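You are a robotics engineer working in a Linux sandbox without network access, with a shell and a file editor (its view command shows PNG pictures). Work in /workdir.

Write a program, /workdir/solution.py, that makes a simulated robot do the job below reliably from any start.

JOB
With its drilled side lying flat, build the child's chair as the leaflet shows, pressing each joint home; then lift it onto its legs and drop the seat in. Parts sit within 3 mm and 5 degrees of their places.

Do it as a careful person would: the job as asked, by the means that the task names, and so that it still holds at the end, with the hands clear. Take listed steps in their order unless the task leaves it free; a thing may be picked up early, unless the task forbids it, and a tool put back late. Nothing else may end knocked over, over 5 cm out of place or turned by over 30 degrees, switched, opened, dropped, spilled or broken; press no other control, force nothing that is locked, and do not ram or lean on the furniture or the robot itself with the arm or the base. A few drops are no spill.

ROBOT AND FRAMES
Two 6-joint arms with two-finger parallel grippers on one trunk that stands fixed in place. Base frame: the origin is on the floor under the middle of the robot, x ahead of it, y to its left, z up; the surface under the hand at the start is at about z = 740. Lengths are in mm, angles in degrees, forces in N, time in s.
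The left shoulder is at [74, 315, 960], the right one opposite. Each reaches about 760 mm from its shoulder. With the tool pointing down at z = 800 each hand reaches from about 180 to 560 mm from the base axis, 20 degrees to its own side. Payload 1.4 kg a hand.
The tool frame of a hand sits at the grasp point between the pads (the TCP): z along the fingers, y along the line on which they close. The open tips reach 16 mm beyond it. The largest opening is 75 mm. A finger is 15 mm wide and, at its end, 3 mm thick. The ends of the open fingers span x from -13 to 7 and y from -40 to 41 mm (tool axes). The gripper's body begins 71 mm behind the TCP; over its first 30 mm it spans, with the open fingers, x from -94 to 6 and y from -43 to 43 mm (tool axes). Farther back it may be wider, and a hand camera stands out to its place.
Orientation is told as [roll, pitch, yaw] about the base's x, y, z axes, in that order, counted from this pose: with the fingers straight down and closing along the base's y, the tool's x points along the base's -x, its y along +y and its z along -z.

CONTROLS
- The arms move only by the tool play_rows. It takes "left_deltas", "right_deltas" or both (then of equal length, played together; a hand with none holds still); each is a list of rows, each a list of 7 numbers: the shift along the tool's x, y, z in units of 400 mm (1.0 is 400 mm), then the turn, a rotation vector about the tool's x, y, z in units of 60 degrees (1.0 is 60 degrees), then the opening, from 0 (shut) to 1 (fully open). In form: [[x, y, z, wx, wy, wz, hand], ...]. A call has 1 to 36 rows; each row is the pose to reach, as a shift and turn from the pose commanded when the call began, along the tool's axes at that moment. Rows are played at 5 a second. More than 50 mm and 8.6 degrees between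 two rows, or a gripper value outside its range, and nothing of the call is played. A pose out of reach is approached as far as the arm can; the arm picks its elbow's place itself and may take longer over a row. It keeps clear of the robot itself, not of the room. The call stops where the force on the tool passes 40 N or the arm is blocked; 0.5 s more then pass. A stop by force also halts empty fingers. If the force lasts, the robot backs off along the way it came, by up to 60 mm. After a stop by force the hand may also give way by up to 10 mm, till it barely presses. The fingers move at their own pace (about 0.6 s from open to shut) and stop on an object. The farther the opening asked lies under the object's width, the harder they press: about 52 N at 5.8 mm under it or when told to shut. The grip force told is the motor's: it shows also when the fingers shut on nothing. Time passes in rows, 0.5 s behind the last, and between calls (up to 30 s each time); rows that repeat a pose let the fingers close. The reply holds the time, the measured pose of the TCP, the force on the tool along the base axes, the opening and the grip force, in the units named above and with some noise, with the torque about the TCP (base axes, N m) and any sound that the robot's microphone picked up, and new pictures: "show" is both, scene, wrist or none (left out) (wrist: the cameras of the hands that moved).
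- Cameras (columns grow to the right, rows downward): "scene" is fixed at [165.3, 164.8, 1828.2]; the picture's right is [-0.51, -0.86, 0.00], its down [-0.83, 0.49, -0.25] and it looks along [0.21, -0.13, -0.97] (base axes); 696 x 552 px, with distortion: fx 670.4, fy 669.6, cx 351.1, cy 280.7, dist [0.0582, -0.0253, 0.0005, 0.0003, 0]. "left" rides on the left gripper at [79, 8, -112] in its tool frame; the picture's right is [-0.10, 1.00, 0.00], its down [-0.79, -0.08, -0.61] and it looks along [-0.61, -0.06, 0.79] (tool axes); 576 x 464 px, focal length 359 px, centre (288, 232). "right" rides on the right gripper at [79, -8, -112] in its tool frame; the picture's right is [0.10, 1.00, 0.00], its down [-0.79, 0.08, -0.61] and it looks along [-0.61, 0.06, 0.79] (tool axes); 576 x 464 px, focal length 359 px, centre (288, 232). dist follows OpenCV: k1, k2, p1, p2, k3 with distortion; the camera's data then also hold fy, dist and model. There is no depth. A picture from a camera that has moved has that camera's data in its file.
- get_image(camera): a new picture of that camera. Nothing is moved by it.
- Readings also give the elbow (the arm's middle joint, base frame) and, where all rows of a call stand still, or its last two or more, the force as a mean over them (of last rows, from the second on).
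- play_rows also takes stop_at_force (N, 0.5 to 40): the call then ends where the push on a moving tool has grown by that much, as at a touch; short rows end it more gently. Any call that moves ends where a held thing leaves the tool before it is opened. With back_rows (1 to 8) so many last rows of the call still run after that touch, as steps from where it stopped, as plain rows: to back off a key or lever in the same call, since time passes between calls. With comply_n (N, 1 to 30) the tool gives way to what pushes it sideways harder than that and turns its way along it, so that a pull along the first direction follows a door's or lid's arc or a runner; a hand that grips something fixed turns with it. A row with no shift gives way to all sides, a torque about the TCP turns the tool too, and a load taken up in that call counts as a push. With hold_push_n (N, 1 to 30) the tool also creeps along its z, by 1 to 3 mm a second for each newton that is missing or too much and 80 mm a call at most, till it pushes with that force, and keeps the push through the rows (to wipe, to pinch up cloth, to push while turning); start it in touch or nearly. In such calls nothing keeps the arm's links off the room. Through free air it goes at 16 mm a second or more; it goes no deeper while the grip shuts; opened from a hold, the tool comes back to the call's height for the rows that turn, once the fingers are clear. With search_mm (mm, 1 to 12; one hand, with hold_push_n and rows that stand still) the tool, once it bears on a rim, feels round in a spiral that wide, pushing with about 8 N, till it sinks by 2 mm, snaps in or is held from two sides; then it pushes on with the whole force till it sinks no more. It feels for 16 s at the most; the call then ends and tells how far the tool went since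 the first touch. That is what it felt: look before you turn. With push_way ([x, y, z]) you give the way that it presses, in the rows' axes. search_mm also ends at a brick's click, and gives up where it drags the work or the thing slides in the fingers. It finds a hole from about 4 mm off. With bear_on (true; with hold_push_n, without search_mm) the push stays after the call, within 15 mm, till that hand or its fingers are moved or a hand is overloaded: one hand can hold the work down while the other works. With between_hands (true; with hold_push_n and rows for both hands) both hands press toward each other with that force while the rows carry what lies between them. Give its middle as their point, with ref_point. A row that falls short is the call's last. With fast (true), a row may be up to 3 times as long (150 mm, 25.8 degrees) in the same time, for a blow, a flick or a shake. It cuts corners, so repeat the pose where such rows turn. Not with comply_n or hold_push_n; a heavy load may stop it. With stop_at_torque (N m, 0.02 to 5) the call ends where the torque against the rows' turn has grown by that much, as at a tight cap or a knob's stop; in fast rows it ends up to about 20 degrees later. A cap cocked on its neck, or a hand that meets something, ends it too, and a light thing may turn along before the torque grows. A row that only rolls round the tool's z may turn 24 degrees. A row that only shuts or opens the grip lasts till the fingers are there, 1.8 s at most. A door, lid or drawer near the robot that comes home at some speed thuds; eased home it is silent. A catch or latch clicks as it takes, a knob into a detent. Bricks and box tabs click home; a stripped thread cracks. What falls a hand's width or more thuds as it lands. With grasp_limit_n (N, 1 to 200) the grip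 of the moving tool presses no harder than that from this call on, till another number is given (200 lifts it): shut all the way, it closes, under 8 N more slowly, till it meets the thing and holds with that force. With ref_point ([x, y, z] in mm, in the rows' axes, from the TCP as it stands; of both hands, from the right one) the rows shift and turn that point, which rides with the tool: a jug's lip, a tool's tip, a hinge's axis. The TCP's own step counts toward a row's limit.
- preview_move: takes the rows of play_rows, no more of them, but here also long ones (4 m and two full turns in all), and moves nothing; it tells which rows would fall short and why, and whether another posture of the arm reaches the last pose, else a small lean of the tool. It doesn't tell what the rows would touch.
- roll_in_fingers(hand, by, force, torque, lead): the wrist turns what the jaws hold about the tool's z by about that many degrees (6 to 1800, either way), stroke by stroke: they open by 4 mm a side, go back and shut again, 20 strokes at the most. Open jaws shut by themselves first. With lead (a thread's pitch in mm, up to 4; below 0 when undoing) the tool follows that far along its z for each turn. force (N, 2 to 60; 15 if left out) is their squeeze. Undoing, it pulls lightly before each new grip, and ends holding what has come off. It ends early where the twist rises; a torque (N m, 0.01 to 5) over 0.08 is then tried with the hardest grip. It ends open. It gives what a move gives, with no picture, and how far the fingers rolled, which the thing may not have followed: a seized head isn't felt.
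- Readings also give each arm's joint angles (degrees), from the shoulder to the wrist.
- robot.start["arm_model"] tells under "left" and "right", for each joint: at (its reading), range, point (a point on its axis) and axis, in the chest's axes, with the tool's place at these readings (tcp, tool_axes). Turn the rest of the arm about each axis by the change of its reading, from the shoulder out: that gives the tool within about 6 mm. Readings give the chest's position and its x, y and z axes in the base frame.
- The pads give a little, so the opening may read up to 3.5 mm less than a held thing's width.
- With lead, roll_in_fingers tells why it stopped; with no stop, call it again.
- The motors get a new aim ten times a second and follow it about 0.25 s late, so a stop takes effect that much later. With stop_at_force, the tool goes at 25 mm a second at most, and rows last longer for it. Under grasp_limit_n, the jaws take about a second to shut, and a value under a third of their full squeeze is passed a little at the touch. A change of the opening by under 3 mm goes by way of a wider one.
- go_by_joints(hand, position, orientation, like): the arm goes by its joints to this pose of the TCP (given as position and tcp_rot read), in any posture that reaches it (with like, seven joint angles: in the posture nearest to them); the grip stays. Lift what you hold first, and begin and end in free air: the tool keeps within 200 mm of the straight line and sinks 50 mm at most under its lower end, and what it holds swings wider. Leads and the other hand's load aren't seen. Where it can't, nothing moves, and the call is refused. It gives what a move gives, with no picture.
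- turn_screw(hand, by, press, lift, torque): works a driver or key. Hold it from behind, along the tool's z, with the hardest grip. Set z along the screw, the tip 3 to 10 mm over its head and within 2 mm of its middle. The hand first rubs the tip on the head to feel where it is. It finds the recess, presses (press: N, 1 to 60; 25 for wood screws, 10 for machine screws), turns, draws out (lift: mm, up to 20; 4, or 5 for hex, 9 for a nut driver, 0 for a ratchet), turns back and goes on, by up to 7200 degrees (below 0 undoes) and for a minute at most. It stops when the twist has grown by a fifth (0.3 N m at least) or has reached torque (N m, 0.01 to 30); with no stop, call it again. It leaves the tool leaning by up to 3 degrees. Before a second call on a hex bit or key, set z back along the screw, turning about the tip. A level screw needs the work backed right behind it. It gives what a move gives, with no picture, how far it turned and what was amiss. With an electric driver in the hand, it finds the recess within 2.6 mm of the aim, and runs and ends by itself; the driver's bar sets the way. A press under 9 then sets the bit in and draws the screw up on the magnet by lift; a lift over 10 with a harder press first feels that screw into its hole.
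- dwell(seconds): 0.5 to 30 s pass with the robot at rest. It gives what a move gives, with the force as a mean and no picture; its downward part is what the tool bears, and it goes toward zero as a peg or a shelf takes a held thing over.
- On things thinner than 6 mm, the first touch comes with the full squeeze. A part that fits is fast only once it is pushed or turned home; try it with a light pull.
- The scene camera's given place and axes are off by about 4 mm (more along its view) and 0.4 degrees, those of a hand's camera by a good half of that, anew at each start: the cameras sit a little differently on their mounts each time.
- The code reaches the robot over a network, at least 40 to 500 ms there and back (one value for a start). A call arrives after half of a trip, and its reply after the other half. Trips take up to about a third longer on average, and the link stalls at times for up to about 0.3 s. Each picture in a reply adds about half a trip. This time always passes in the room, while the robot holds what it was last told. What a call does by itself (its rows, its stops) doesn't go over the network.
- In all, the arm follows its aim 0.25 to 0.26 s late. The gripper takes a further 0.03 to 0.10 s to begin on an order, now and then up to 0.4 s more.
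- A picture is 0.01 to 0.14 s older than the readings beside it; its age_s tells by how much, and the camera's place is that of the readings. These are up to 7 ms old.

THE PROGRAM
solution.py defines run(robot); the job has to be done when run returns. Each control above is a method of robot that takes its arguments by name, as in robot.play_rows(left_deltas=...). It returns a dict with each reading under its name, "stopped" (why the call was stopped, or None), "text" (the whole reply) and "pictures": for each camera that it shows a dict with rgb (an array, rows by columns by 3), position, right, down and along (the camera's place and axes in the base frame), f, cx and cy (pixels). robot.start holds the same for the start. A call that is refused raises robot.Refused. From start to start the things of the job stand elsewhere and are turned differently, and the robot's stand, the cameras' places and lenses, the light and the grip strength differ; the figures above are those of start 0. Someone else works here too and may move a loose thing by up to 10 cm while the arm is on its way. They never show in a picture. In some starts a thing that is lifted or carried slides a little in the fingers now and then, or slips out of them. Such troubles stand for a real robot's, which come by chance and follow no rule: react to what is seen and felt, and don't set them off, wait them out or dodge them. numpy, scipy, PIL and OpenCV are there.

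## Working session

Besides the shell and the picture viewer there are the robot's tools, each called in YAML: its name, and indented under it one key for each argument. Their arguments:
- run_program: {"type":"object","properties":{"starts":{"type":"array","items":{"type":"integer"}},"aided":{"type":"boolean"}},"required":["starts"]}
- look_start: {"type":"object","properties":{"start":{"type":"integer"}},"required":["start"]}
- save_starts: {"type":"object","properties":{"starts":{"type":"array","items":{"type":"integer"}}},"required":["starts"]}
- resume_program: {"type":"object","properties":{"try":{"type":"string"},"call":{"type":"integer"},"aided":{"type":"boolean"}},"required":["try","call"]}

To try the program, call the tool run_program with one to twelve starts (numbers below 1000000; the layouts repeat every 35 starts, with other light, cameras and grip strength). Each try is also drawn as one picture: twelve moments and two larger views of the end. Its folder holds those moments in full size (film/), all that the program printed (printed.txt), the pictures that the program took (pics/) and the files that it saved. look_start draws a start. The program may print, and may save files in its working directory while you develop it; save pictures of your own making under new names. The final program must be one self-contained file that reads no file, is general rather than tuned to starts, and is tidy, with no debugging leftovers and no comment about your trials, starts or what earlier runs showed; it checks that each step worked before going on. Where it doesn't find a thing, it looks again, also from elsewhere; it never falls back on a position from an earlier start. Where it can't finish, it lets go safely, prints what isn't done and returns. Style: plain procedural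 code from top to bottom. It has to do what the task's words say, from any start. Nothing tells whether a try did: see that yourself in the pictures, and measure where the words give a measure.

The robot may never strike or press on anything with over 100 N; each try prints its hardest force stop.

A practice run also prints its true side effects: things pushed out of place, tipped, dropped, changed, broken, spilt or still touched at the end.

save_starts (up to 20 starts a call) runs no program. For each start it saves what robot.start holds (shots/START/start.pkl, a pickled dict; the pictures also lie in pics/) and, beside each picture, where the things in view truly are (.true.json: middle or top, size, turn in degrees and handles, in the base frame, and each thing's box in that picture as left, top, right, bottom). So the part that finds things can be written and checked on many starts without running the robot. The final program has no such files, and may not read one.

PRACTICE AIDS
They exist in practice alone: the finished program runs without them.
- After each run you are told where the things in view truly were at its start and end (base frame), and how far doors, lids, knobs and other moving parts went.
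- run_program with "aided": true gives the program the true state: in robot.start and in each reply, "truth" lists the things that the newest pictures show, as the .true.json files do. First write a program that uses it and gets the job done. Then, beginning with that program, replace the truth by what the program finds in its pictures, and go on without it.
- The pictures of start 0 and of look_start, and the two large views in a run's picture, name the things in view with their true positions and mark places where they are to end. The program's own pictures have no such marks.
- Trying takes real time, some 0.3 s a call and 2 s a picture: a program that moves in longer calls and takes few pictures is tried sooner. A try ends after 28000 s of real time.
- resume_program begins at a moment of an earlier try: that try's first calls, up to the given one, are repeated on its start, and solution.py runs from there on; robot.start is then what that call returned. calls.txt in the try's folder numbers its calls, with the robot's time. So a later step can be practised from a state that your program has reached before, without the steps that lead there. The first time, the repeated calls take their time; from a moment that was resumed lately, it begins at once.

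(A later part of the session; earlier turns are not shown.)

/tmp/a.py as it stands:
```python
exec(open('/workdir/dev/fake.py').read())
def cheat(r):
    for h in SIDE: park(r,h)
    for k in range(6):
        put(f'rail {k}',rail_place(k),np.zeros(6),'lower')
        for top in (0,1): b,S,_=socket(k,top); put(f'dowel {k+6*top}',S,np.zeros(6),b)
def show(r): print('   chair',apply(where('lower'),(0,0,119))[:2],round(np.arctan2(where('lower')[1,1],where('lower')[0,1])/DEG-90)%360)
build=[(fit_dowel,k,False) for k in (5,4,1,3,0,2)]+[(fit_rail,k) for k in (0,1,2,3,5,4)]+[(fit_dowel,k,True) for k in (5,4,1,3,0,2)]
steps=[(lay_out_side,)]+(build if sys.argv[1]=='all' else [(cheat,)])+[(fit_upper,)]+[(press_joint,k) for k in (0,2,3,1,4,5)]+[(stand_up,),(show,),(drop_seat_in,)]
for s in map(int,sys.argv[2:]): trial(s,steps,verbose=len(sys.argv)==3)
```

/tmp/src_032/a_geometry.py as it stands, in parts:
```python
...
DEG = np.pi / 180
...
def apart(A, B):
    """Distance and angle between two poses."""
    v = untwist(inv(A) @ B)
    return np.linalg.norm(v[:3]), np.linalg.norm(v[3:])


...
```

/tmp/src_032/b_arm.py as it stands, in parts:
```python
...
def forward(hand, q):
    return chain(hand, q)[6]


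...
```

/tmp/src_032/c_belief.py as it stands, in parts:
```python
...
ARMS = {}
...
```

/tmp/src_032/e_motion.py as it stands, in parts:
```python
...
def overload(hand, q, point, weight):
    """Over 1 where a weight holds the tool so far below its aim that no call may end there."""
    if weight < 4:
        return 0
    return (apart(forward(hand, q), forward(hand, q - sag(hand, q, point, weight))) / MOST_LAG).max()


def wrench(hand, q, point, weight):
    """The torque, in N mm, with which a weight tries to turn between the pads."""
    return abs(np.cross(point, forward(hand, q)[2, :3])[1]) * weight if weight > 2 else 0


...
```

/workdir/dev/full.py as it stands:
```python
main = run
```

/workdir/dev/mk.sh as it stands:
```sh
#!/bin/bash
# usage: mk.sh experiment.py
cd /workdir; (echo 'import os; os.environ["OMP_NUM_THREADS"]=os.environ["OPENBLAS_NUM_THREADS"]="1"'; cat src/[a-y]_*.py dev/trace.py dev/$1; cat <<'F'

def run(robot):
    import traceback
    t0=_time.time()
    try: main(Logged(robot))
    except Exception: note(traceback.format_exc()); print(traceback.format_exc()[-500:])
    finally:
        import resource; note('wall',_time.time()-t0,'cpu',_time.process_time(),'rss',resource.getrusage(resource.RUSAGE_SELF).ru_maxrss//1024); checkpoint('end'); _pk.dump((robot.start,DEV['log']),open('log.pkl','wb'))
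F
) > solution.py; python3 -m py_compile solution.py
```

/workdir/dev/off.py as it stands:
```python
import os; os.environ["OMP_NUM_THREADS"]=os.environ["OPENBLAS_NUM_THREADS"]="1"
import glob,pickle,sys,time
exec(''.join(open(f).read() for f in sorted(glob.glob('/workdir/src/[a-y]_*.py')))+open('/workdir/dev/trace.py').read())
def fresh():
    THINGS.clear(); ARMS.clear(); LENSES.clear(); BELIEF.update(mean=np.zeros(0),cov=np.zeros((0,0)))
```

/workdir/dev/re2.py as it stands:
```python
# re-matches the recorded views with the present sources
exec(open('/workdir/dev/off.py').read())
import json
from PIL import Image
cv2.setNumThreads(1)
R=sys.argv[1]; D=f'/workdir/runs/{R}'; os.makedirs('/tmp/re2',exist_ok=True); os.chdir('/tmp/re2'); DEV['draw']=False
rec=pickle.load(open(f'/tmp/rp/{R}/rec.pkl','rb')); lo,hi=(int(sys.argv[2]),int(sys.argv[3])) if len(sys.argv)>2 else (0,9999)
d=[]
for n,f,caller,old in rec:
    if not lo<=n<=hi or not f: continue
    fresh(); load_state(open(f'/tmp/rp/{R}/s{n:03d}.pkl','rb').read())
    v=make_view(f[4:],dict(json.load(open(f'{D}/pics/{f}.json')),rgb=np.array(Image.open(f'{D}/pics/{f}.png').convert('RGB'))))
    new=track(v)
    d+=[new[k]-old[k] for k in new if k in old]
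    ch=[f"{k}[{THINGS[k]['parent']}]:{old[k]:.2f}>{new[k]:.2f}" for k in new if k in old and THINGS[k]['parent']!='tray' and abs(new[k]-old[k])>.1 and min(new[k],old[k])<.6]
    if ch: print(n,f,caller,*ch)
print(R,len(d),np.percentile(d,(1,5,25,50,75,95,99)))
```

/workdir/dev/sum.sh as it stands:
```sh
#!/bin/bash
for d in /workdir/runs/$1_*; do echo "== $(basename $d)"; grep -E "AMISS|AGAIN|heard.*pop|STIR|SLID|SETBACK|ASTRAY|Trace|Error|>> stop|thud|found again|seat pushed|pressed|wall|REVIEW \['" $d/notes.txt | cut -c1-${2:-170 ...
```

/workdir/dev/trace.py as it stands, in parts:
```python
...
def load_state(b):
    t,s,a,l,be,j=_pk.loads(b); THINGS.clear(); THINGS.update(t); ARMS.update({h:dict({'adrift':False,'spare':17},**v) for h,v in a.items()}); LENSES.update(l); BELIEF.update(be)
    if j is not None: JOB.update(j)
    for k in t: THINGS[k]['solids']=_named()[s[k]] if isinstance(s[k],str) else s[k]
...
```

```bash
cd /workdir && python3 dev/re2.py 032_start2032; python3 dev/re3.py 032_start2032; cat /tmp/all.sh
```

```text
78 160_left check_hold seat[None]:1.00>0.51
032_start2032 1751 [-0.09 -0.01  0.    0.    0.    0.    0.04]
032_start2032 60 rail 0 0:doubt -60:doubt -30:doubt -20:doubt -12:doubt 12:doubt 20:doubt 30:doubt 60:doubt
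032_start2032 75 rail 1 0:ok -60:miss -30:doubt -20:doubt -12:doubt 12:doubt 20:doubt 30:doubt 60:doubt
032_start2032 87 rail 2 0:ok -60:ends -30:doubt -20:ok -12:ok 12:ok 20:ends 30:doubt 60:doubt
032_start2032 92 rail 2 0:ok -60:BAD51(0.79) -30:doubt -20:doubt -12:ok 12:ok 20:ok 30:ends 60:doubt
032_start2032 108 rail 3 0:ok -60:doubt -30:doubt -20:doubt -12:ok 12:ok 20:doubt 30:doubt 60:doubt
032_start2032 120 rail 5 0:ok -60:ends -30:doubt -20:doubt -12:ok 12:ok 20:doubt 30:doubt 60:doubt
032_start2032 125 rail 5 0:ok -60:doubt -30:doubt -20:ok -12:ok 12:ok 20:doubt 30:doubt 60:doubt
032_start2032 139 rail 4 0:ok -60:ends -30:doubt -20:doubt -12:ok 12:ok 20:doubt 30:doubt 60:doubt
032_start2032 144 rail 4 0:ok -60:doubt -30:doubt -20:ok -12:ok 12:ok 20:ok 30:doubt 60:doubt
032_start2032 200 upper 0:ok -60:miss -30:ok -20:ok -12:ok 12:ok 20:ok 30:ok 60:miss
032_start2032 227 seat 0:ok -60:miss -30:BAD7(0.67) -20:ok -12:ok 12:ok 20:ok 30:miss 60:miss
#!/bin/bash
# all.sh mode layouts...
m=$1; shift; a=(); b=(); i=0; for s in "$@"; do if ((i%2)); then b+=($s); else a+=($s); fi; i=$((i+1)); done
python3 /tmp/a.py $m ${a[@]} > /tmp/o1.txt 2>&1 & python3 /tmp/a.py $m ${b[@]} > /tmp/o2.txt 2>&1; wait; cat /tmp/o1.txt /tmp/o2.txt | sed -E 's/ j[LR]0\.[0-9]//g'
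```

```bash
cd /workdir && sed -n 260,611p src/h_build.py
```

```text
    def home():
        return rail["fast"] or rail["presses"] > 1 and any(in_place(f"rail {k}", S) for _, S in either_way(rail_place(k)))

    rail = THINGS[f"rail {k}"]
    if rail["parent"] != "lower":
        rail.update(fast=False, presses=0)
        stand_rail(robot, k)
    if not home():
        square_rail(robot, k)
    if not home():
        raise Mishap(f"rail {k} does not snap home")


# ---------------------------------------------------------------- the second side

UPPER_PLACE = shift(0, 0, 238)


def plan_upper(sources):
    return choose(SIDE, "upper", frame_grasps(), [[(0, where("lower") @ UPPER_PLACE)], sources], 36)


def plan_frame_laying(name, spot):
    return choose(SIDE, name, frame_grasps(), [[(0, spot)], [(0, where(name))]], 40)


def fit_upper(robot):
    now = where("upper")
    if THINGS["upper"]["parent"] == "lower":
        return
    if plan_upper([(0, now)])["cost"] > 3:
        spots = (shift(x, y, 0) @ now @ pose(rot(2, yaw)) for x, y, yaw in RANDOM.normal(size=(4000, 3)) * (80, 80, 0.5))
        lay_handier(robot, "upper", free_spots("upper", spots, 15), plan_frame_laying, plan_upper)
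    hand = grasp(robot, plan_upper([(0, where("upper"))]))
    lift(robot, hand, 50)
    checkpoint('upper held')  #DEV
    HEARD["snap"] = False
    mate(robot, hand, "lower", shift(0, 0, 1) @ UPPER_PLACE, np.c_[HOLES, np.full(6, -9)][[2, 3, 5]], 13, np.c_[HOLES, np.full(6, -25)])
    checkpoint('upper on')  #DEV
    snap_home(robot, hand, where(hand)[:3, 3], (12, 20))
    reply = release(robot, hand, "lower")
    put("upper", UPPER_PLACE, spread((0.5, 0.5, 3), (1, 1, 0.2)), "lower")
    loosen("lower", lying(2.5, 0.8))
    track(view_in(reply, hand))
    note('upper', HEARD, untwist(inv(UPPER_PLACE) @ THINGS["upper"]["T"]) / spread(1, 1), truth("upper"), truth('lower'))  #DEV


def press_joint(robot, k):
    """Presses the second side down on a rail with shut fingertips."""
    def tips(yaw, lean, height):
        return tool_pose(apply(where("upper"), (*HOLES[k], 9 + height)), yaw, lean) @ shift(-7, 0, -16)

    options = []
    for hand in SIDE:
        around, ahead = obstacles(hand, parked=True), bearing(hand, tips(0, 0, 0)[:3, 3])
        for swerve, lean in itertools.product(np.arange(-30, 31, 15) * DEG, np.arange(5, 66, 10) * DEG):
            T = tips(ahead + swerve, lean, 30)
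            options.append((abs(swerve) + abs(lean - 0.25) + strain(hand, T) + crowding(hand, T, around, 0), hand, ahead + swerve, lean))
    if not cheapest_first(options):
        raise Mishap(f"no arm reaches joint {k}")
    _, hand, yaw, lean = cheapest_first(options)[0]
    note('plan', 'joint', hand, float(_), lean / DEG)  #DEV
    park(robot, PARTNER[hand])
    ARMS[hand]["opening"] = 0
    reply = travel(robot, hand, joints_for(hand, tips(yaw, lean, 30)), "wrist")
    loosen("lower", lying(2, 0.6))
    track(view_in(reply, hand))
    ease(robot, hand, tips(yaw, lean, 0))
    press(robot, hand, apply(where("upper"), (*HOLES[k], 9)), min(24, 12 / np.sin(lean)))
    glide(robot, hand, tips(yaw, lean, 35))
    note('joint', k, HEARD, truth("upper"))  #DEV


def press_joints(robot):
    for k in (0, 2, 3, 1, 4, 5):
        press_joint(robot, k)
    loosen("upper", spread((0, 0, 0.5), (0.15, 0.15, 0)))
    track(look_from_above(robot, apply(where("upper"), (*HOLES[1], 0)), 280))
    note('pressed', untwist(inv(UPPER_PLACE) @ THINGS["upper"]["T"]) / spread(1, 1))  #DEV
    if not in_place("upper", UPPER_PLACE):
        loosen("upper", spread((0, 0, 3), (1, 1, 0)))
        raise Mishap("the second side does not sit home")
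    HEARD["pop"] = False


# ---------------------------------------------------------------- standing the chair up, and its seat

SEAT_PLACE = pose(np.array([[0, 0, 1], [-1, 0, 0], [0, -1, 0]]), (-1, 2, 119))
SEAT_CORNERS = np.array([(112, 108, -4), (112, -108, -4), (-78, 0, -4)])
SKEW = 5 * DEG
FEET = np.array(list(itertools.product([-200], (-110, 110), (-9, 247))))


def seat_grasps():
    """Grasps of the seat's front edge that point about at its middle."""
    return [(abs(y) / 300 + abs(swerve), tool_pose((-103, y, -4.5), np.arctan2(-y, 103) + swerve, np.pi / 2, roll), 9)
            for y in (-70, -35, 0, 35, 70) for swerve in (-0.2, 0, 0.2) for roll in (-np.pi / 2, np.pi / 2)]


def tipped_about(point, degrees):
    """Raises the seat's front and lowers its back."""
    return pose(rot(1, degrees * DEG), point) @ inv(shift(*point))


def seat_tilts():
    """A wrist that cannot lie level takes the seat at a slant; the seat then tips to suit the fingers."""
    return [(dip / 30, where("seat") @ tipped_about((-103, 0, -4.5), dip)) for dip in range(0, 25, 6)]


def plan_seat():
    return choose(SIDE, "seat", seat_grasps(), [seat_tilts()] + [[(0, where("lower") @ seat_at(24, out))] for out in (0, 30)], 20)


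def seat_effort(holds, around, T):
    """The cost of bringing the seat to the chair at the pose T, in the best of these holds."""
    far, near = (T @ seat_at(20, out) for out in (70, 0))
    options = cheapest_first((cost + sum(strain(hand, S @ G, inv(G)[:3, 3], 3) for S in (far, near)), hand, G) for cost, hand, G in holds)
    return min((cost + crowding(hand, far @ G, around[hand], 26) for cost, hand, G in options[:2]), default=np.inf)


def chair_grasps():
    """Grasps of a side frame's own seat rail, from outside or from the seat's side, in line with the centre of mass,
    and of a back leg. A rail between the frames is no handle: the chair's weight can turn it on its dowels."""
    grasps = [(abs(lean) / 100, S @ tool_pose((0, 0, 0), yaw, lean * DEG), 36) for yaw in (-np.pi / 2, np.pi / 2)
              for S in (shift(-28, -34, 238), pose(rot(0, np.pi), (-28, -34, 0))) for lean in (-12, 12, *range(-40, 41, 8))]
    grasps += [(0.5, pose(rot(1, np.pi / 2), (-26, -26, z)) @ tool_pose((0, 0, 0), -np.pi / 2, lean * DEG), 15)
               for z in (0.5, 238.5) for lean in (32, 36)]
    return grasps + [(0.5 + abs(lean) / 100, tool_pose((3 + max(lean, 0) / 8, -96, 240), 0, lean * DEG), 28) for lean in (-15, 0, 15, 30)]


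def chair_spots():
    """Free poses for the chair, standing or lying, each with the cost of putting the seat in there."""
    def rated(spots):
        return [(seat_effort(holds, around, T), T) for T in free_spots("lower", (T for T in spots if on_table(apply(T, FEET), 30)), 26)]

    plans = (choose([hand], "seat", [option], [seat_tilts()], 60) for hand in SIDE for option in seat_grasps())
    holds = cheapest_first((plan["cost"], plan["hand"], plan["G"]) for plan in plans if plan is not NO_PLAN)[:12]
    around = {hand: obstacles(hand, "lower", parked=True) for hand in SIDE}
    spots = rated(pose(rot(2, yaw) @ rot(1, -np.pi / 2), (x, y, TABLE + 200)) @ shift(0, 0, -119)
                  for x, y, yaw in RANDOM.uniform((300, -500, -np.pi), (680, 420, np.pi), (10000, 3)))
    spots += rated(shift(x, y, 0) @ T @ pose(rot(0, yaw)) for _, T in cheapest_first(spots)[:50]
                   for x, y, yaw in RANDOM.normal(size=(12, 3)) * (30, 30, 0.12))
    flat = (pose(rot(2, yaw), (x, y, TABLE + 9)) for x, y, yaw in RANDOM.uniform((250, -400, -np.pi), (600, 400, np.pi), (16000, 3)))
    return spots + [(np.inf, T) for T in itertools.islice(free_spots("lower", flat, 20), 500)]


def hops(costs, efforts):
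    """The cheapest series of (hold, spot, next spot) from spot 0 on. Each hold has its costs at all spots,
    and an effort remains at the last spot."""
    left = efforts
    for _ in range(5):
        onward = (costs + left).min(1)
        left = np.minimum(efforts, (costs + onward[:, None]).min(0) + 1)
    series, spot = [], 0
    while left[spot] < efforts[spot]:
        hold = np.argmin(costs[:, spot] + onward)
        series.append((hold, spot, np.argmin(costs[hold] + left)))
        spot = series[-1][2]
    return series


def plan_chair_moves(options):
    """Plans that take the chair from the first of these rated spots to a good one. The costs are guessed from
    the arms' reach, and worked out in full only along the series that looks best."""
    def plan(hold, *places):
        return choose([holds[hold][0]], "lower", [holds[hold][1]], [[(0, spots[k])] for k in places], rises[list(places)])

    def guess(hand, G, T, rise):
        cost = strain(hand, T @ G)
        return cost if cost == np.inf else cost + strain(hand, shift(0, 0, rise) @ T @ G, apply(inv(G), centre), weight)

    efforts, spots = map(np.array, zip(*options))
    holds, (centre, weight) = list(itertools.product(SIDE, chair_grasps())), heft("lower")
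    rises = np.where(spots[:, 2, 0] > 0.9, 38, 20)
    costs = np.array([[cost / 2 + guess(hand, G, *place) for place in zip(spots, rises)] for hand, (cost, G, _) in holds])
    known, blocked = set(), 0
    while len(known) < 4000 and blocked < 8:
        series = hops(costs, efforts)
        unknown = {(hold, k) for hold, *places in series for k in places} - known
        for hold, k in unknown:
            costs[hold, k] = plan(hold, k)["cost"] - holds[hold][1][0] / 2
        known |= unknown
        if not unknown:
            stuck = next((hold for hold, here, there in series if not has_way(plan(hold, there, here))), None)
            note('hops', len(known), len(spots), [(round(float(costs[g, i]), 1), round(float(costs[g, j]), 1), round(float(efforts[j]), 1)) for g, i, j in series], stuck)  #DEV
            if stuck is None:
                return [plan(hold, there, here) for hold, here, there in series]
            costs[stuck], blocked = np.inf, blocked + 1
    return []


def seat_cost():
    return plan_seat()["cost"] if where("lower")[2, 0] > 0.9 else np.inf


def stand_up(robot):
    """Lifts the chair onto its legs, in as many moves as it takes to get it to where a hand can bring the seat."""
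    spots = chair_spots()
    for _ in range(6):
        plans = plan_chair_moves([(seat_cost(), where("lower"))] + spots)
        if plans:
            carry(robot, plans[0])
            note('chair', apply(where("lower"), (0, 0, 119)), np.arctan2(*where("lower")[1::-1, 1]) / DEG // 1); checkpoint('chair set down')  #DEV
        if len(plans) < 2 and seat_cost() < np.inf:
            return
        if not plans:
            break
    raise Mishap("the chair cannot be stood where an arm can bring the seat")


def seat_at(up, out, lead=1, side=0, skew=0):
    """The seat's pose in the chair, raised and drawn forward. Of the two corners that pass between the back legs,
    lead names one; side shifts the seat that way, and a skew holds the other corner back."""
    x, y, _ = SEAT_CORNERS[0]
    return shift(up, out, 0) @ SEAT_PLACE @ pose(rot(2, -lead * skew), (x, lead * (y + side), 0)) @ shift(-x, -lead * y, 0)


def seat_height():
    """How far the seat's highest cleat is above its place. One that rests on a rail is 14 mm above."""
    return offsets("seat", "lower", SEAT_PLACE, np.vstack([s["corners"] for s in SEAT[2:]]))[:, 0].max()


def take_seat(robot):
    """Lifts the seat from its stand, or draws it off the chair. Gives the hand."""
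    plan = plan_seat()
    if plan is NO_PLAN:
        raise Mishap("no arm can take the seat to the chair")
    tilt, on_chair = inv(where("seat")) @ plan["poses"][0], rides_on("seat", "lower")
    hand = grasp(robot, dict(plan, G=tilt @ plan["G"]))
    put("seat", inv(plan["G"]), np.zeros(6), hand)
    loosen("seat", spread((2.5, 0.5, 2.5), 2), where(hand))
    lift(robot, hand, 16 if on_chair else 50 + 200 * tilt[0, 2])
    if on_chair:
        ARMS[hand]["source"] = None, where("seat stand")
        draw_seat_out(robot, hand)
    return hand


def draw_seat_out(robot, hand):
    for out in (8 + offsets("seat", "lower", SEAT_PLACE, SEAT_CORNERS)[:, 1].max(), 48):
        ease(robot, hand, holding_at(hand, "lower", seat_at(26, out)))


def thread_seat(robot, hand, watcher, lead):
    """Takes one back corner of the seat between the back legs, leans it on its leg and swings the other in.
    Tells whether both got in."""
    if not line_up(robot, hand, "lower", seat_at(26, 36, lead, -9, SKEW), SEAT_CORNERS[:2], watcher, [2]):
        return False
    checkpoint('seat lined up')  #DEV
    for side, skew in ((-9, SKEW), (5, SKEW), (5, 0)):
        reply = ease(robot, hand, holding_at(hand, "lower", seat_at(25, 17, lead, side, skew)), "none" if skew else "wrist", pace=4)
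    loosen("lower", lying(5, 2))
    loosen("seat", spread((1, 0.3, 1), (0.5, 1.5, 0.5)), where(hand))
    seen = check_hold(hand, picture(robot, watcher)).get("lower", 1) > 0.5
    check_hold(hand, view_in(reply, hand))
    note('threaded', seen, offsets("seat", "lower", SEAT_PLACE, SEAT_CORNERS).ravel(), truth("seat"), truth("lower"))  #DEV
    return seen and offsets("seat", "lower", SEAT_PLACE, SEAT_CORNERS[:2])[:, 1].max() < 24.5


def seat_tipped(hand, up, degrees):
    """The tool's pose that holds the seat's back this far over its rail and its front higher."""
    return holding_at(hand, "lower", seat_at(up, 3) @ tipped_about((96, 0, -9), degrees))


def sink_seat(robot, hand, watcher):
    """Lowers the seat, back first, till the cleats under it are between the rails. Tells whether they are."""
    line_up(robot, hand, "lower", seat_at(21, 4), SEAT_CORNERS, watcher, [2])
    for radius in (0, 3, 6):
        if radius:
            stir(robot, hand, seat_tipped(hand, 5, 2.5), where(hand)[:3, 3], radius)
        check_hold(hand, view_in(ease(robot, hand, seat_tipped(hand, -1, 3.5), "wrist", pace=4), hand))
        note('seat down', seat_height(), offsets("seat", "lower", SEAT_PLACE, SEAT_CORNERS).ravel(), truth("seat"))  #DEV
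        if offsets("seat", "lower", SEAT_PLACE, SEAT_CORNERS[:2])[:, 0].max() < 8:
            return True
    return False


def let_seat_drop(robot, hand):
    """Rests the seat's back on its rail and opens the fingers so high up that the lower one cannot strike the front rail.
    Then it eases the front down on that finger and draws it out."""
    ARMS[hand].update(burden=(np.zeros(3), 1.5), bias=ARMS[hand]["empty bias"])
    for _ in range(2):
        ease(robot, hand, seat_tipped(hand, 0, 5), learn=0.6, pace=4)
    note('seat tipped', offsets("seat", "lower", SEAT_PLACE, SEAT_CORNERS).ravel(), truth("seat"))  #DEV
    set_jaws(robot, hand, ARMS[hand]["width"] + 6)
    ease(robot, hand, seat_tipped(hand, 0, 3), pace=2)
    note('seat eased', offsets("seat", "lower", SEAT_PLACE, SEAT_CORNERS).ravel(), truth("seat"))  #DEV
    return release(robot, hand, "lower", 6, where("lower")[:3, :2] @ (0.1, 1))


def lower_seat(robot):
    """Slides the seat's notches round the back legs and lowers it onto the rails."""
    hand = take_seat(robot)
    lead = min((1, -1), key=lambda lead: strain(hand, holding_at(hand, "lower", seat_at(25, 30, lead, 0, SKEW))))
    watcher = bring_near(robot, hand, "lower", seat_at(45, 65), SEAT_CORNERS + 10 * UP)
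    for swerve in (0.6, -0.6, None):
        if thread_seat(robot, hand, watcher, lead) and sink_seat(robot, hand, watcher):
            break
        draw_seat_out(robot, hand)
        if swerve is None:
            raise Mishap("the seat does not go in")
        loosen("lower", lying(5, 2))
        view = watch(robot, hand, SEAT_CORNERS + 10 * UP, swerve)
        watcher, lead = view["camera"], -lead
        if check_hold(hand, view).get("lower", 1) < 0.5:
            raise missed("lower")
    checkpoint('seat down')  #DEV
    reply = let_seat_drop(robot, hand)
    put("seat", seat_at(0, 4), spread((4, 4, 3), 1), "lower")
    loosen("lower", lying(3, 1))
    track(picture(robot, watcher))
    track(view_in(reply, hand))
    note('seat left', untwist(inv(SEAT_PLACE) @ THINGS["seat"]["T"]) / spread(1, 1), truth("seat"), truth("lower"))  #DEV


def push_seat_home(robot):
    """The fingers draw the seat forward as they leave; their tips push it back against the legs."""
    def tips(out):
        reach = max(G[0, :3] @ (x, 0, 16) for x in (-4, 7))
        return where("lower") @ SEAT_PLACE @ shift(-9 - reach - out, 0, 1) @ G

    plan = choose(SIDE, "seat", seat_grasps(), [[(0, where("lower") @ seat_at(0, 48))]], 0)
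    if plan is NO_PLAN:
        raise Mishap("no arm can push the seat home")
    hand, G = plan["hand"], plan["G"]
    park(robot, PARTNER[hand])
    ARMS[hand]["opening"] = 4
    track(view_in(travel(robot, hand, joints_for(hand, tips(28)), "wrist"), hand))
    ease(robot, hand, tips(-6), pace=4)
    reply = glide(robot, hand, tips(30), "wrist")
    put("seat", seat_at(THINGS["seat"]["T"][0, 3] - SEAT_PLACE[0, 3], 1), spread(3, 1), "lower")
    loosen("lower", lying(3, 1))
    track(view_in(reply, hand))


def drop_seat_in(robot):
    if JOB["setbacks"] and not rides_on("seat", "lower") and seat_cost() == np.inf:
        stand_up(robot)
    if not rides_on("seat", "lower") or seat_height() > 6 or JOB["setbacks"] > 2:
        lower_seat(robot)
    for swerve in (0, 0.6, -0.6):
        if seat_height() < 6:
            push_seat_home(robot)
        loosen("seat", spread(5, 1.5))
        share = track(look_from_above(robot, where("seat")[:3, 3], 280, swerve)).get("seat", 0)
        track(picture(robot, "scene"))
        note('seat pushed', share, untwist(inv(SEAT_PLACE) @ THINGS["seat"]["T"]) / spread(1, 1), truth("seat"), truth("lower"))  #DEV
        if share > 0.7 and in_place("seat", SEAT_PLACE):
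            return
    raise Mishap("the seat does not lie in its place")
```

```bash
cd /workdir && pkill -f replay.py; dev/sum.sh 032 200 | sed -n '/1008/,/2030/p'; timeout 500 /tmp/all.sh all 4 14 | tail -8 | cut -c1-220; dev/mk.sh full.py; cp -r src /tmp/src_036
```

```text
== 032_start1008
[134s c30] STIR
[886s c280] AGAIN dowel 6
[1276s c419] pressed [-0.2  -0.07  0.52  0.03 -0.03  0.09]
[1412s c444]    >> stopped in row 13 (right hand): the arm was blocked; the commanded pose is now the measured one
[1416s c447]    >> stopped in row 7 (right hand): the arm was blocked; the commanded pose is now the measured one
[1428s c455]    >> stopped in row 10 (right hand): the arm was blocked; the commanded pose is now the measured one
[1439s c461]    >> stopped in row 7 (right hand): the arm was blocked; the commanded pose is now the measured one
[1486s c479] seat pushed 0.95 [-1.58  0.08 -0.02  0.1  -0.    0.52] |seat T[585, 327, 928] y-111 t0 d[ 0.6 -4.  11.2] |lower T[631, 436, 940] y-21 t90 d[ 2.  -3.8  0.1]
[1491s c480] wall 2264.27 cpu 198.08 rss 289
== 032_start2030
  File "<string>", line 1856, in lay_handier
  File "<string>", line 1842, in carry
  File "<string>", line 15, in grasp
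  File "<string>", line 1623, in grasp
  File "<string>", line 1606, in leaves_doubt
  File "<string>", line 1362, in shows_ends
  File "<string>", line 531, in outline
KeyError: 'f'
```

```bash
cd /workdir && grep -n "sees" dev/fake.py dev/a.py | head; awk '/c43[5-9]\]|c4[4-6][0-9]\]/' runs/032_start1008/notes.txt | cut -c1-230; sed -n '/^def play/,/^def find_way/p' src/e_motion.py | head -150
```

```text
[1376s c436]   view 204 right 1 
[1379s c437] ease right [-0.09 -1.56 -0.02] [-0.08  0.15  0.05 -0.53  0.03  0.31] bias [ 0.    0.28  0.05  0.09  0.15 -0.25] F [ 1.4 -1.6  1. ]
[1379s c437]   view 205 right 1 
[1379s c437] doubt [0.95 0.57 0.26]
[1381s c438] ease right [ 0.55 -0.7   0.98] [ 0.1   0.02  0.1  -0.62  0.18  0.34] bias [-0.01  0.28  0.03  0.18  0.12 -0.29] F [-3.2  1.9  0.9]
[1383s c439] grasped seat 8.7 |seat T[680, -279, 806] y-88 t11 d[-7.  -7.4  3. ]
[1389s c440]   view 206 right 1 seat:1.00
[1389s c440] lifted |seat T[680, -283, 900] y-89 t14 d[ 2.2 -9.5 14.7] [ 579.99 -360.47  935.28] [-0.2  0.8 -6.3] (array([34.69, -1.47, 98.32]), np.float64(3.1324968)) [ 0.07  0.06 -0.16]
[1404s c442]   view 207 right 9 seat:1.00 rail 1:0.69
[1408s c443]   view 208 left 5 seat:0.97
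[1412s c444]    >> stopped in row 13 (right hand): the arm was blocked; the commanded pose is now the measured one
[1412s c444] ease right [-0.33  0.83 -7.75] [-0.05  0.59 -0.11  1.14 -0.15 -0.6 ] bias [-0.01  0.28  0.03  0.18  0.12 -0.29] F [-0.1 -0.1 -0.7]
[1412s c444]   view 209 right 9 seat:1.00 rail 0:0.62
[1412s c445]   view 210 left 6 seat:0.97
[1412s c445] look [-12.1    0.03  -0.88  -5.87  -0.11  -0.98] [0.42 0.36 0.32] |seat T[544, 342, 944] y-106 t1 d[ 1.3 -2.1 11.6] |lower T[632, 437, 940] y-21 t90 d[ 1.1 -3.7 -0. ]
[1416s c447]    >> stopped in row 7 (right hand): the arm was blocked; the commanded pose is now the measured one
[1416s c447] ease right [-0.12  1.18 -7.71] [-0.04  0.5  -0.29  1.37 -0.33  0.12] bias [-0.01  0.28  0.03  0.18  0.12 -0.29] F [0.  0.3 0.1]
[1416s c447]   view 211 right 9 seat:0.84 rail 0:0.59
[1416s c448]   view 212 left 6 seat:0.99
[1416s c448] look [-13.07   1.64  -1.99  -7.37   0.6   -2.16] [0.37 0.32 0.3 ] |seat T[543, 343, 944] y-106 t1 d[ 1.6 -2.1 10.9] |lower T[632, 437, 940] y-21 t90 d[ 1.2 -3.8 -0. ]
[1419s c450] ease right [-0.39  1.37 -2.78] [-0.07  0.34 -0.12 -0.1  -0.41 -0.24] bias [ 0.04  0.04  0.12  0.25  0.41 -0.13] F [ 0.9  3.9 -2.7]
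[1419s c450]   view 213 right 9 seat:0.96 rail 0:0.64
[1419s c451]   view 214 left 6 seat:0.97
[1419s c451] look [-8.37  2.35 -2.56 -5.44  0.78 -2.72] [0.34 0.29 0.27] |seat T[543, 344, 947] y-106 t1 d[ 1.3 -2.7 11. ] |lower T[632, 437, 940] y-21 t90 d[ 1.2 -3.8 -0. ]
[1422s c452] ease right [-0.45 -0.42 -2.79] [-0.11 -0.11  0.68  0.01 -0.28  0.28] bias [ 0.12  0.12 -0.36  0.24  0.6  -0.32] F [ -2.7 -10.5  -1.6]
[1422s c452]   view 215 right 9 seat:1.00
[1422s c453]   view 216 left 6 seat:0.95
[1422s c453] look [-3.81  0.85 -0.23 -2.84  0.16 -0.29] [0.32 0.25 0.24] |seat T[543, 342, 950] y-106 t0 d[ 1.6 -3.  11.8] |lower T[632, 437, 940] y-21 t90 d[ 1.2 -3.9 -0. ]
[1422s c453] CHECKPOINT seat lined up
[1425s c454] ease right [-0.49  0.61  2.83] [-0.01  0.08 -0.47  0.1   0.23 -0.07] bias [ 0.12  0.12 -0.36  0.24  0.6  -0.32] F [ 1.9  4.  -4.6]
[1428s c455]    >> stopped in row 10 (right hand): the arm was blocked; the commanded pose is now the measured one
[1428s c455] ease right [-1.81  1.71 -8.06] [ 0.13  0.23  0.17  1.67 -0.54  0.66] bias [ 0.12  0.12 -0.36  0.24  0.6  -0.32] F [-0.4  0.3 -0.3]
[1433s c457] ease right [-1.31  0.72  2.91] [ 0.18 -0.39  0.48 -0.46 -0.25 -0.2 ] bias [ 0.12  0.12 -0.36  0.24  0.6  -0.32] F [ 0.4  1.7 -5. ]
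[1433s c458]   view 217 left 6 seat:0.95
[1433s c458]   view 218 right 9 seat:1.00
[1433s c458] threaded True [24.19 22.43  2.12 25.03 20.48  2.11 24.54 21.45  3.83] |seat T[565, 331, 952] y-111 t0 d[ 1.5 -2.9 11.5] |lower T[632, 437, 940] y-21 t90 d[ 1.5 -4.2 -0. ]
[1436s c459] ease right [-2.47  1.51  3.67] [ 0.24  0.16 -0.68  0.14  0.35 -0.15] bias [-0.05  0.    0.11  0.14  0.36 -0.22] F [-2.1 -4.9 -1.9]
[1436s c459]   view 219 right 8 seat:1.00 rail 0:0.59 rail 1:0.57 rail 3:0.62
[1436s c460]   view 220 left 6 seat:0.95
[1436s c460] look [3.97 0.52 1.66 2.69 1.77 1.65 3.15 1.14 0.56] [0.4  0.44 0.31] |seat T[581, 327, 952] y-111 t1 d[ 1.2 -2.9 11.2] |lower T[632, 436, 940] y-21 t90 d[ 1.3 -3.  -0. ]
[1439s c461]    >> stopped in row 7 (right hand): the arm was blocked; the commanded pose is now the measured one
[1439s c461] ease right [ -1.11   0.26 -12.06] [ 0.01  0.25  0.11  2.91 -0.06 -0.2 ] bias [-0.05  0.    0.11  0.14  0.36 -0.22] F [ 1.1  1.8 -0.4]
[1439s c461]   view 221 right 9 seat:0.89 rail 1:0.41
[1439s c462]   view 222 left 6 seat:0.94
[1439s c462] look [-19.86  -0.46   0.88  -7.9   -0.42   0.55 -14.25  -0.44   0.7 ] [0.34 0.37 0.29] |seat T[582, 326, 934] y-111 t3 d[ 1.7 -2.  11.9] |lower T[631, 436, 940] y-21 t90 d[ 2.2 -3.1 -0. ]
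[1443s c464] ease right [-1.64 -0.62  3.76] [-0.04 -0.88  1.63 -1.87  0.13 -0.55] bias [-0.05  0.    0.11  0.14  0.36 -0.22] F [-0.1 -0.5 -3.2]
[1443s c464]   view 223 right 8 seat:0.92
[1443s c464] seat down 12.65 [ 1.68  4.08  0.8   0.32  3.74  0.8  11.93  3.6   1.17] |seat T[582, 327, 935] y-111 t4 d[ 1.5 -3.5 11.4]
[1443s c464] CHECKPOINT seat down
[1447s c465] ease right [-1.91  1.15 -0.39] [ 0.11  0.24 -0.12 -0.35  0.2  -0.58] bias [-0.07  0.16  0.1   0.36  0.02  0.  ] F [ 5.2 11.  -2.2]
[1449s c466] ease right [-0.46 -0.03 -0.6 ] [-0.06 -0.11  0.48 -0.57 -0.03 -0.31] bias [-0.04  0.21 -0.15  0.65  0.03  0.16] F [ 2.9  7.9 -2.7]
[1449s c466] seat tipped [-1.8   3.18  0.01 -1.55  2.97  0.01 14.51  2.39  0.18] |seat T[583, 327, 936] y-111 t5 d[ 2.  -3.1 10.9]
[1454s c468] ease right [ 0.03 -0.69 -0.03] [ 0.   -0.25  0.46 -0.01  0.01  0.04] bias [-0.04  0.21 -0.15  0.65  0.03  0.16] F [ 0.   2.4 -1. ]
[1454s c468] seat eased [-1.23  2.31  0.85 -0.9   2.51  0.85  8.96  2.15  0.65] |seat T[583, 327, 931] y-111 t2 d[ 2.  -3.8 12.9]
def play(robot, aims, show="none", **options):
    """Plays joint aims for one hand or both. Gives the last reply; its "short" tells whether it ended early."""
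    for hand in aims:
        if ARMS[hand]["adrift"]:
            reset_aim(robot, hand)
    longest = max(len(rows) for rows in aims.values())
    for first in range(0, longest, 36):
        deltas = {}
        for hand, rows in aims.items():
            arm = ARMS[hand]
            part = [rows[min(k, len(rows) - 1)] for k in range(first, min(first + 36, longest))]
            back = inv(forward(hand, arm["aim"]))
            deltas[hand + "_deltas"] = [(untwist(back @ forward(hand, q)) / spread(400, 60)).tolist() + [arm["opening"] / 75]
                                        for q in part]
            arm["aim"] = part[-1]
        reply = robot.play_rows(show=show if first + 36 >= longest else "none", **deltas, **options)
        take_readings(reply)
        for sound in HEARD:
            HEARD[sound] |= sound in reply["text"]
        reply["short"] = bool(reply["stopped"]) or "out of reach" in reply["text"]
        if reply["short"]:
            for hand in aims:
                ARMS[hand].update(aim=ARMS[hand]["q"] - sag(hand, ARMS[hand]["q"], *ARMS[hand]["burden"]), adrift=True)
            break
    return reply


def aim_at(hand, q):
    """The aim at which the joints come to rest at these readings, under the hand's burden."""
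    return np.clip(q + ARMS[hand]["bias"] - sag(hand, q, *ARMS[hand]["burden"]), LOW + np.array([1, 1, -6, 1, 1, 1]) * DEG, HIGH - DEG)


def has_lost(hand):
    arm = ARMS[hand]
    return arm["holds"] and arm["gap"] < arm["width"] - 3


def feel_hold(hand):
    if has_lost(hand):
        raise Mishap(f"{ARMS[hand]['holds']} has slipped out of the fingers")


def reset_aim(robot, hand):
    """Rows count from the commanded pose, which a stop leaves uncertain; this commands it outright."""
    arm = ARMS[hand]
    T = forward(hand, arm["aim"])
    angles = Rotation.from_matrix(T[:3, :3] @ rot(1, -np.pi)).as_euler("xyz", degrees=True)
    with contextlib.suppress(robot.Refused):
        reply = robot.go_by_joints(hand=hand, position=T[:3, 3].tolist(), orientation=angles.tolist())
        take_readings(reply)
        arm["adrift"] = bool(reply["stopped"])


def in_calls(hand, rows):
    """Cuts aims into calls that end where the load does not overtax the arm, hurrying through where it does."""
    burden = ARMS[hand]["burden"]
    easy = np.array([k + 1 for k, q in enumerate(rows) if overload(hand, q + sag(hand, q, *burden), *burden) < 0.95] + [len(rows)])
    first = 0
    while first < len(rows):
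        last = max(easy[easy > first][0], max(easy[easy <= first + 36], default=0))
        places = np.linspace(first - 1, last - 1, min(last - first, 36) + 1)[1:]
        yield np.array([np.interp(places, np.arange(len(rows)), joint) for joint in np.transpose(rows)]).T
        first = last


def travel(robot, hand, goal, show="none"):
    for _ in range(3):
        way, rows = [ARMS[hand]["q"]] + route(hand, goal), [ARMS[hand]["aim"]]
        pace = 38 / (1 + ARMS[hand]["burden"][1] / 5) if ARMS[hand]["holds"] else 44
        for a, b in zip(way, way[1:]):
            rows.extend(rows_along(hand, rows[-1:] + [aim_at(hand, q) for q in joint_line(a, b, 80)[1:]], pace))
        calls = list(in_calls(hand, rows[1:] + rows[-1:] * SETTLING_ROWS * (show != "none")))
        for call in calls:
            reply = play(robot, {hand: call}, show if call is calls[-1] else "none")
            if reply["short"]:
                break
        else:
            return reply
        feel_hold(hand)
    raise Mishap(f"the {hand} arm is held up on its way")


def park(robot, hand):
    if np.abs(ARMS[hand]["q"] - REST[hand]).max() > 5 * DEG:
        travel(robot, hand, REST[hand])


def straight(hand, T, pace):
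    """Aims that take the tool straight to a pose, by about pace mm a row."""
    A = forward(hand, ARMS[hand]["aim"])
    v = untwist(inv(A) @ forward(hand, aim_at(hand, joints_for(hand, T))))
    n = int((np.linalg.norm(v[:3]) + 200 * np.linalg.norm(v[3:])) / pace) + 2
    return [inverse(hand, A @ twist(v * k / n)) for k in range(1, n + 1)]


def trembling(hand, rows):
    """Adds a dying tremor, which works the joints loose from their friction.
    The seat is held in a posture in which the joints offset one another with other signs."""
    tremor = TREMOR * ((1, 1, 1, -1, -1, -1) if ARMS[hand]["holds"] == "seat" else 1)
    sizes = [1.3] * len(rows) + [1.2, 1.1, 1.0, 0.8, 0]
    rows = rows + rows[-1:] * 5
    return [q + tremor * size * (-1) ** (len(rows) - k) for k, (q, size) in enumerate(zip(rows, sizes))]


def glide(robot, hand, T, show="none", pace=14):
    rows = straight(hand, T, pace)
    return play(robot, {hand: rows + rows[-1:] * (show != "none")}, show)


def ease(robot, hand, T, show="none", learn=0.0, pace=7):
    """Goes straight and exactly to a pose. In free air it may learn from how far off the joints end."""
    goal, learn = joints_for(hand, T), learn * min(1, 0.35 + ARMS[hand]["burden"][1] / 3)
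    reply = play(robot, {hand: trembling(hand, straight(hand, T, pace))}, show)
    if not reply["short"]:
        ARMS[hand]["bias"] = np.clip(ARMS[hand]["bias"] + learn * (goal - ARMS[hand]["q"]), -5 * DEG, 5 * DEG)
    note('ease', hand, where(hand)[:3, 3] - T[:3, 3], (ARMS[hand]['q'] - goal) / DEG, 'bias', ARMS[hand]['bias'] / DEG, 'F', ARMS[hand]['force'])  #DEV
    return reply


def stir(robot, hand, T, point, radius):
    """Bears down lightly through a point of the load and feels round a pose in a widening spiral."""
    give = sag(hand, ARMS[hand]["q"], apply(inv(where(hand)), point), 1.8)
    poses = [shift(*rot(2, 0.8 * k)[:, 0] * radius * min(k / 22, (27 - k) / 5)) @ T for k in range(28)]
    play(robot, {hand: trembling(hand, straight(hand, T, 7) + [aim_at(hand, joints_for(hand, P)) + give for P in poses])})


def set_jaws(robot, hand, opening):
    ARMS[hand]["opening"] = min(opening, 75)
    return play(robot, {hand: [ARMS[hand]["aim"]] * 2})


def press(robot, hand, point, force):
    """Presses straight down through a point that the hand or its load already touches, and lets up again."""
    arm = ARMS[hand]
    rest, give = arm["aim"], sag(hand, arm["q"], apply(inv(where(hand)), point), force)
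    rows = list(rows_along(hand, [rest, rest + give / max(1, np.abs(give / MOST_GIVE).max())], 25))
    play(robot, {hand: rows + rows[-1:] * 5})
    felt = arm["force"][2]
    note('press', force, arm['force'], where(hand)[:3, 3])  #DEV
    play(robot, {hand: rows_along(hand, [arm["aim"], rest], 30)})
    return felt
```

```bash
cd /workdir && sed -n '/^def sag/,$p' src/b_arm.py; grep -n -A8 "^def overload\|^def wrench" src/*.py | head -40; grep -n "track\b" /tmp/a.py dev/fake.py | head -5; cat > /tmp/blk.py <<'F'
exec(open('/workdir/dev/off.py').read())
for R in sorted(glob.glob('/workdir/runs/03[02]_*')+glob.glob('/workdir/runs/02[89]_*')):
    if not os.path.exists(R+'/notes.txt'): continue
    L=open(R+'/notes.txt').read().split('\n')
    c=[l for l in L if 'CHECKPOINT seat lined up' in l]
    if not c: continue
    n=int(c[0].split(' c')[1].split(']')[0]); fresh(); load_state(open(f'{R}/state{n:04d}.pkl','rb').read())
    h=[h for h in ARMS if ARMS[h]['holds']][0]; a=ARMS[h]
    d=apart(forward(h,a['aim']),forward(h,a['q']))
    i=[k for k,l in enumerate(L) if 'STEP drop_seat' in l][0]
    print(R[-14:],h,'blocked',sum('blocked' in l for l in L[i:]),round(d[0],1),round(d[1]/DEG,1),'ov',round(overload(h,a['q'],*a['burden']),2),'wr',round(wrench(h,a['q'],*a['burden'])),(a['q']/DEG).round())
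F
python3 /tmp/blk.py
```

```text
src/e_motion.py:64:def overload(hand, q, point, weight):
src/e_motion.py-65-    """Over 1 where a weight holds the tool so far below its aim that no call may end there."""
src/e_motion.py-66-    if weight < 4:
src/e_motion.py-67-        return 0
src/e_motion.py-68-    return (apart(forward(hand, q), forward(hand, q - sag(hand, q, point, weight))) / MOST_LAG).max()
src/e_motion.py-69-
src/e_motion.py-70-
src/e_motion.py:71:def wrench(hand, q, point, weight):
src/e_motion.py-72-    """The torque, in N mm, with which a weight tries to turn between the pads."""
src/e_motion.py-73-    return abs(np.cross(point, forward(hand, q)[2, :3])[1]) * weight if weight > 2 else 0
src/e_motion.py-74-
src/e_motion.py-75-
src/e_motion.py-76-def sweep(a, b):
src/e_motion.py-77-    """About how far the hand moves between two sets of joint angles."""
src/e_motion.py-78-    return np.linalg.norm((b - a) * LEVERS, axis=-1)
src/e_motion.py-79-
dev/fake.py:18:def track(view,names=None): return {n:1 for n in THINGS}
ns/028_start60 right blocked 0 28.9 5.1 ov 0 wr 25 [ 76.  62.  69. -45.  55. -89.]
ns/028_start61 right blocked 0 39.7 7.8 ov 0 wr 10 [ 69.  53.  87. -48.  57.  89.]
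ns/028_start62 right blocked 0 44.2 8.2 ov 0 wr 2 [ 67.  41. 116. -64.  38.  91.]
ns/028_start63 right blocked 2 45.9 7.7 ov 0 wr 30 [ 69.  60.  72. -49.  28. -88.]
ns/028_start64 right blocked 0 43.1 7.5 ov 0 wr 9 [ 74.  60.  73. -43.  53.  92.]
ns/028_start67 right blocked 0 47.1 8.2 ov 0 wr 27 [ 70.  62.  70. -44.  53.  94.]
ns/028_start68 right blocked 0 38.8 7.6 ov 0 wr 18 [ 79.  62.  69. -45.  68.  91.]
ns/028_start69 right blocked 0 29.6 6.7 ov 0 wr 7 [ 69.  46. 102. -55.  67.  91.]
s/029_start101 right blocked 0 32.0 7.1 ov 0 wr 3 [ 75.  36. 124. -68.  58.  91.]
ns/029_start70 right blocked 1 48.1 8.8 ov 0 wr 12 [ 65.  40. 116. -69.  22.  92.]
ns/029_start71 right blocked 0 34.5 7.3 ov 0 wr 13 [ 74.  42. 110. -65.  58.  90.]
ns/029_start72 right blocked 0 48.8 8.9 ov 0 wr 1 [ 68.  43. 109. -65.  31.  89.]
ns/029_start73 right blocked 1 14.5 3.1 ov 0 wr 41 [ 68.  37. 121. -74.  68. -88.]
ns/029_start74 right blocked 0 36.8 7.9 ov 0 wr 24 [ 74.  40. 115. -70.  57.  92.]
ns/029_start75 right blocked 0 35.1 7.5 ov 0 wr 24 [ 73.  41. 113. -67.  59.  94.]
ns/029_start76 right blocked 0 44.6 7.8 ov 0 wr 18 [ 68.  67.  60. -40.  58.  91.]
ns/029_start99 right blocked 0 15.2 3.1 ov 0 wr 4 [ 72.  38. 120. -66.  69. -87.]
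s/030_start100 right blocked 0 26.5 6.2 ov 0 wr 18 [ 78.  41. 110. -62.  73.  93.]
ns/030_start73 right blocked 0 11.9 1.9 ov 0 wr 46 [ 66.  40. 115. -71.  75. -88.]
ns/030_start77 right blocked 1 30.3 6.9 ov 0 wr 24 [ 80.  45. 104. -64.  70.  91.]
ns/030_start78 right blocked 0 32.8 7.7 ov 0 wr 9 [ 72.  37. 121. -67.  58.  88.]
ns/030_start79 right blocked 0 40.1 7.1 ov 0 wr 0 [ 73.  61.  71. -43.  62.  89.]
ns/030_start81 right blocked 0 43.1 8.4 ov 0 wr 6 [ 75.  66.  62. -34.  63.  94.]
ns/030_start83 right blocked 0 8.8 2.6 ov 0 wr 25 [ 78.  34. 127. -73.  75. -87.]
ns/030_start85 right blocked 0 39.8 7.5 ov 0 wr 8 [ 64.  54.  85. -49.  55.  92.]
ns/030_start87 right blocked 0 25.6 5.1 ov 0 wr 4 [ 82.  49.  97. -57.  54. -90.]
ns/030_start90 right blocked 0 36.8 6.8 ov 0 wr 21 [ 77.  57.  79. -49.  63.  92.]
/032_start1008 right blocked 4 44.2 8.4 ov 0 wr 39 [ 71.  68.  56. -39.  65.  94.]
/032_start2030 right blocked 0 45.8 8.7 ov 0 wr 16 [ 70.  41. 114. -68.  38.  92.]
/032_start2032 right blocked 0 15.6 2.8 ov 0 wr 1 [ 76.  36. 124. -70.  66. -90.]
/032_start2034 right blocked 1 29.9 6.9 ov 0 wr 28 [ 78.  46. 102. -62.  69.  93.]
/032_start2035 right blocked 0 33.1 7.6 ov 0 wr 23 [ 72.  41. 114. -66.  60.  94.]
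/032_start2036 right blocked 0 44.4 8.2 ov 0 wr 15 [ 67.  67.  60. -40.  57.  91.]
/032_start2037 right blocked 0 30.3 6.9 ov 0 wr 24 [ 81.  46. 101. -63.  75.  91.]
ns/032_start60 right blocked 0 12.0 3.1 ov 0 wr 25 [ 75.  37. 122. -72.  73. -89.]
```

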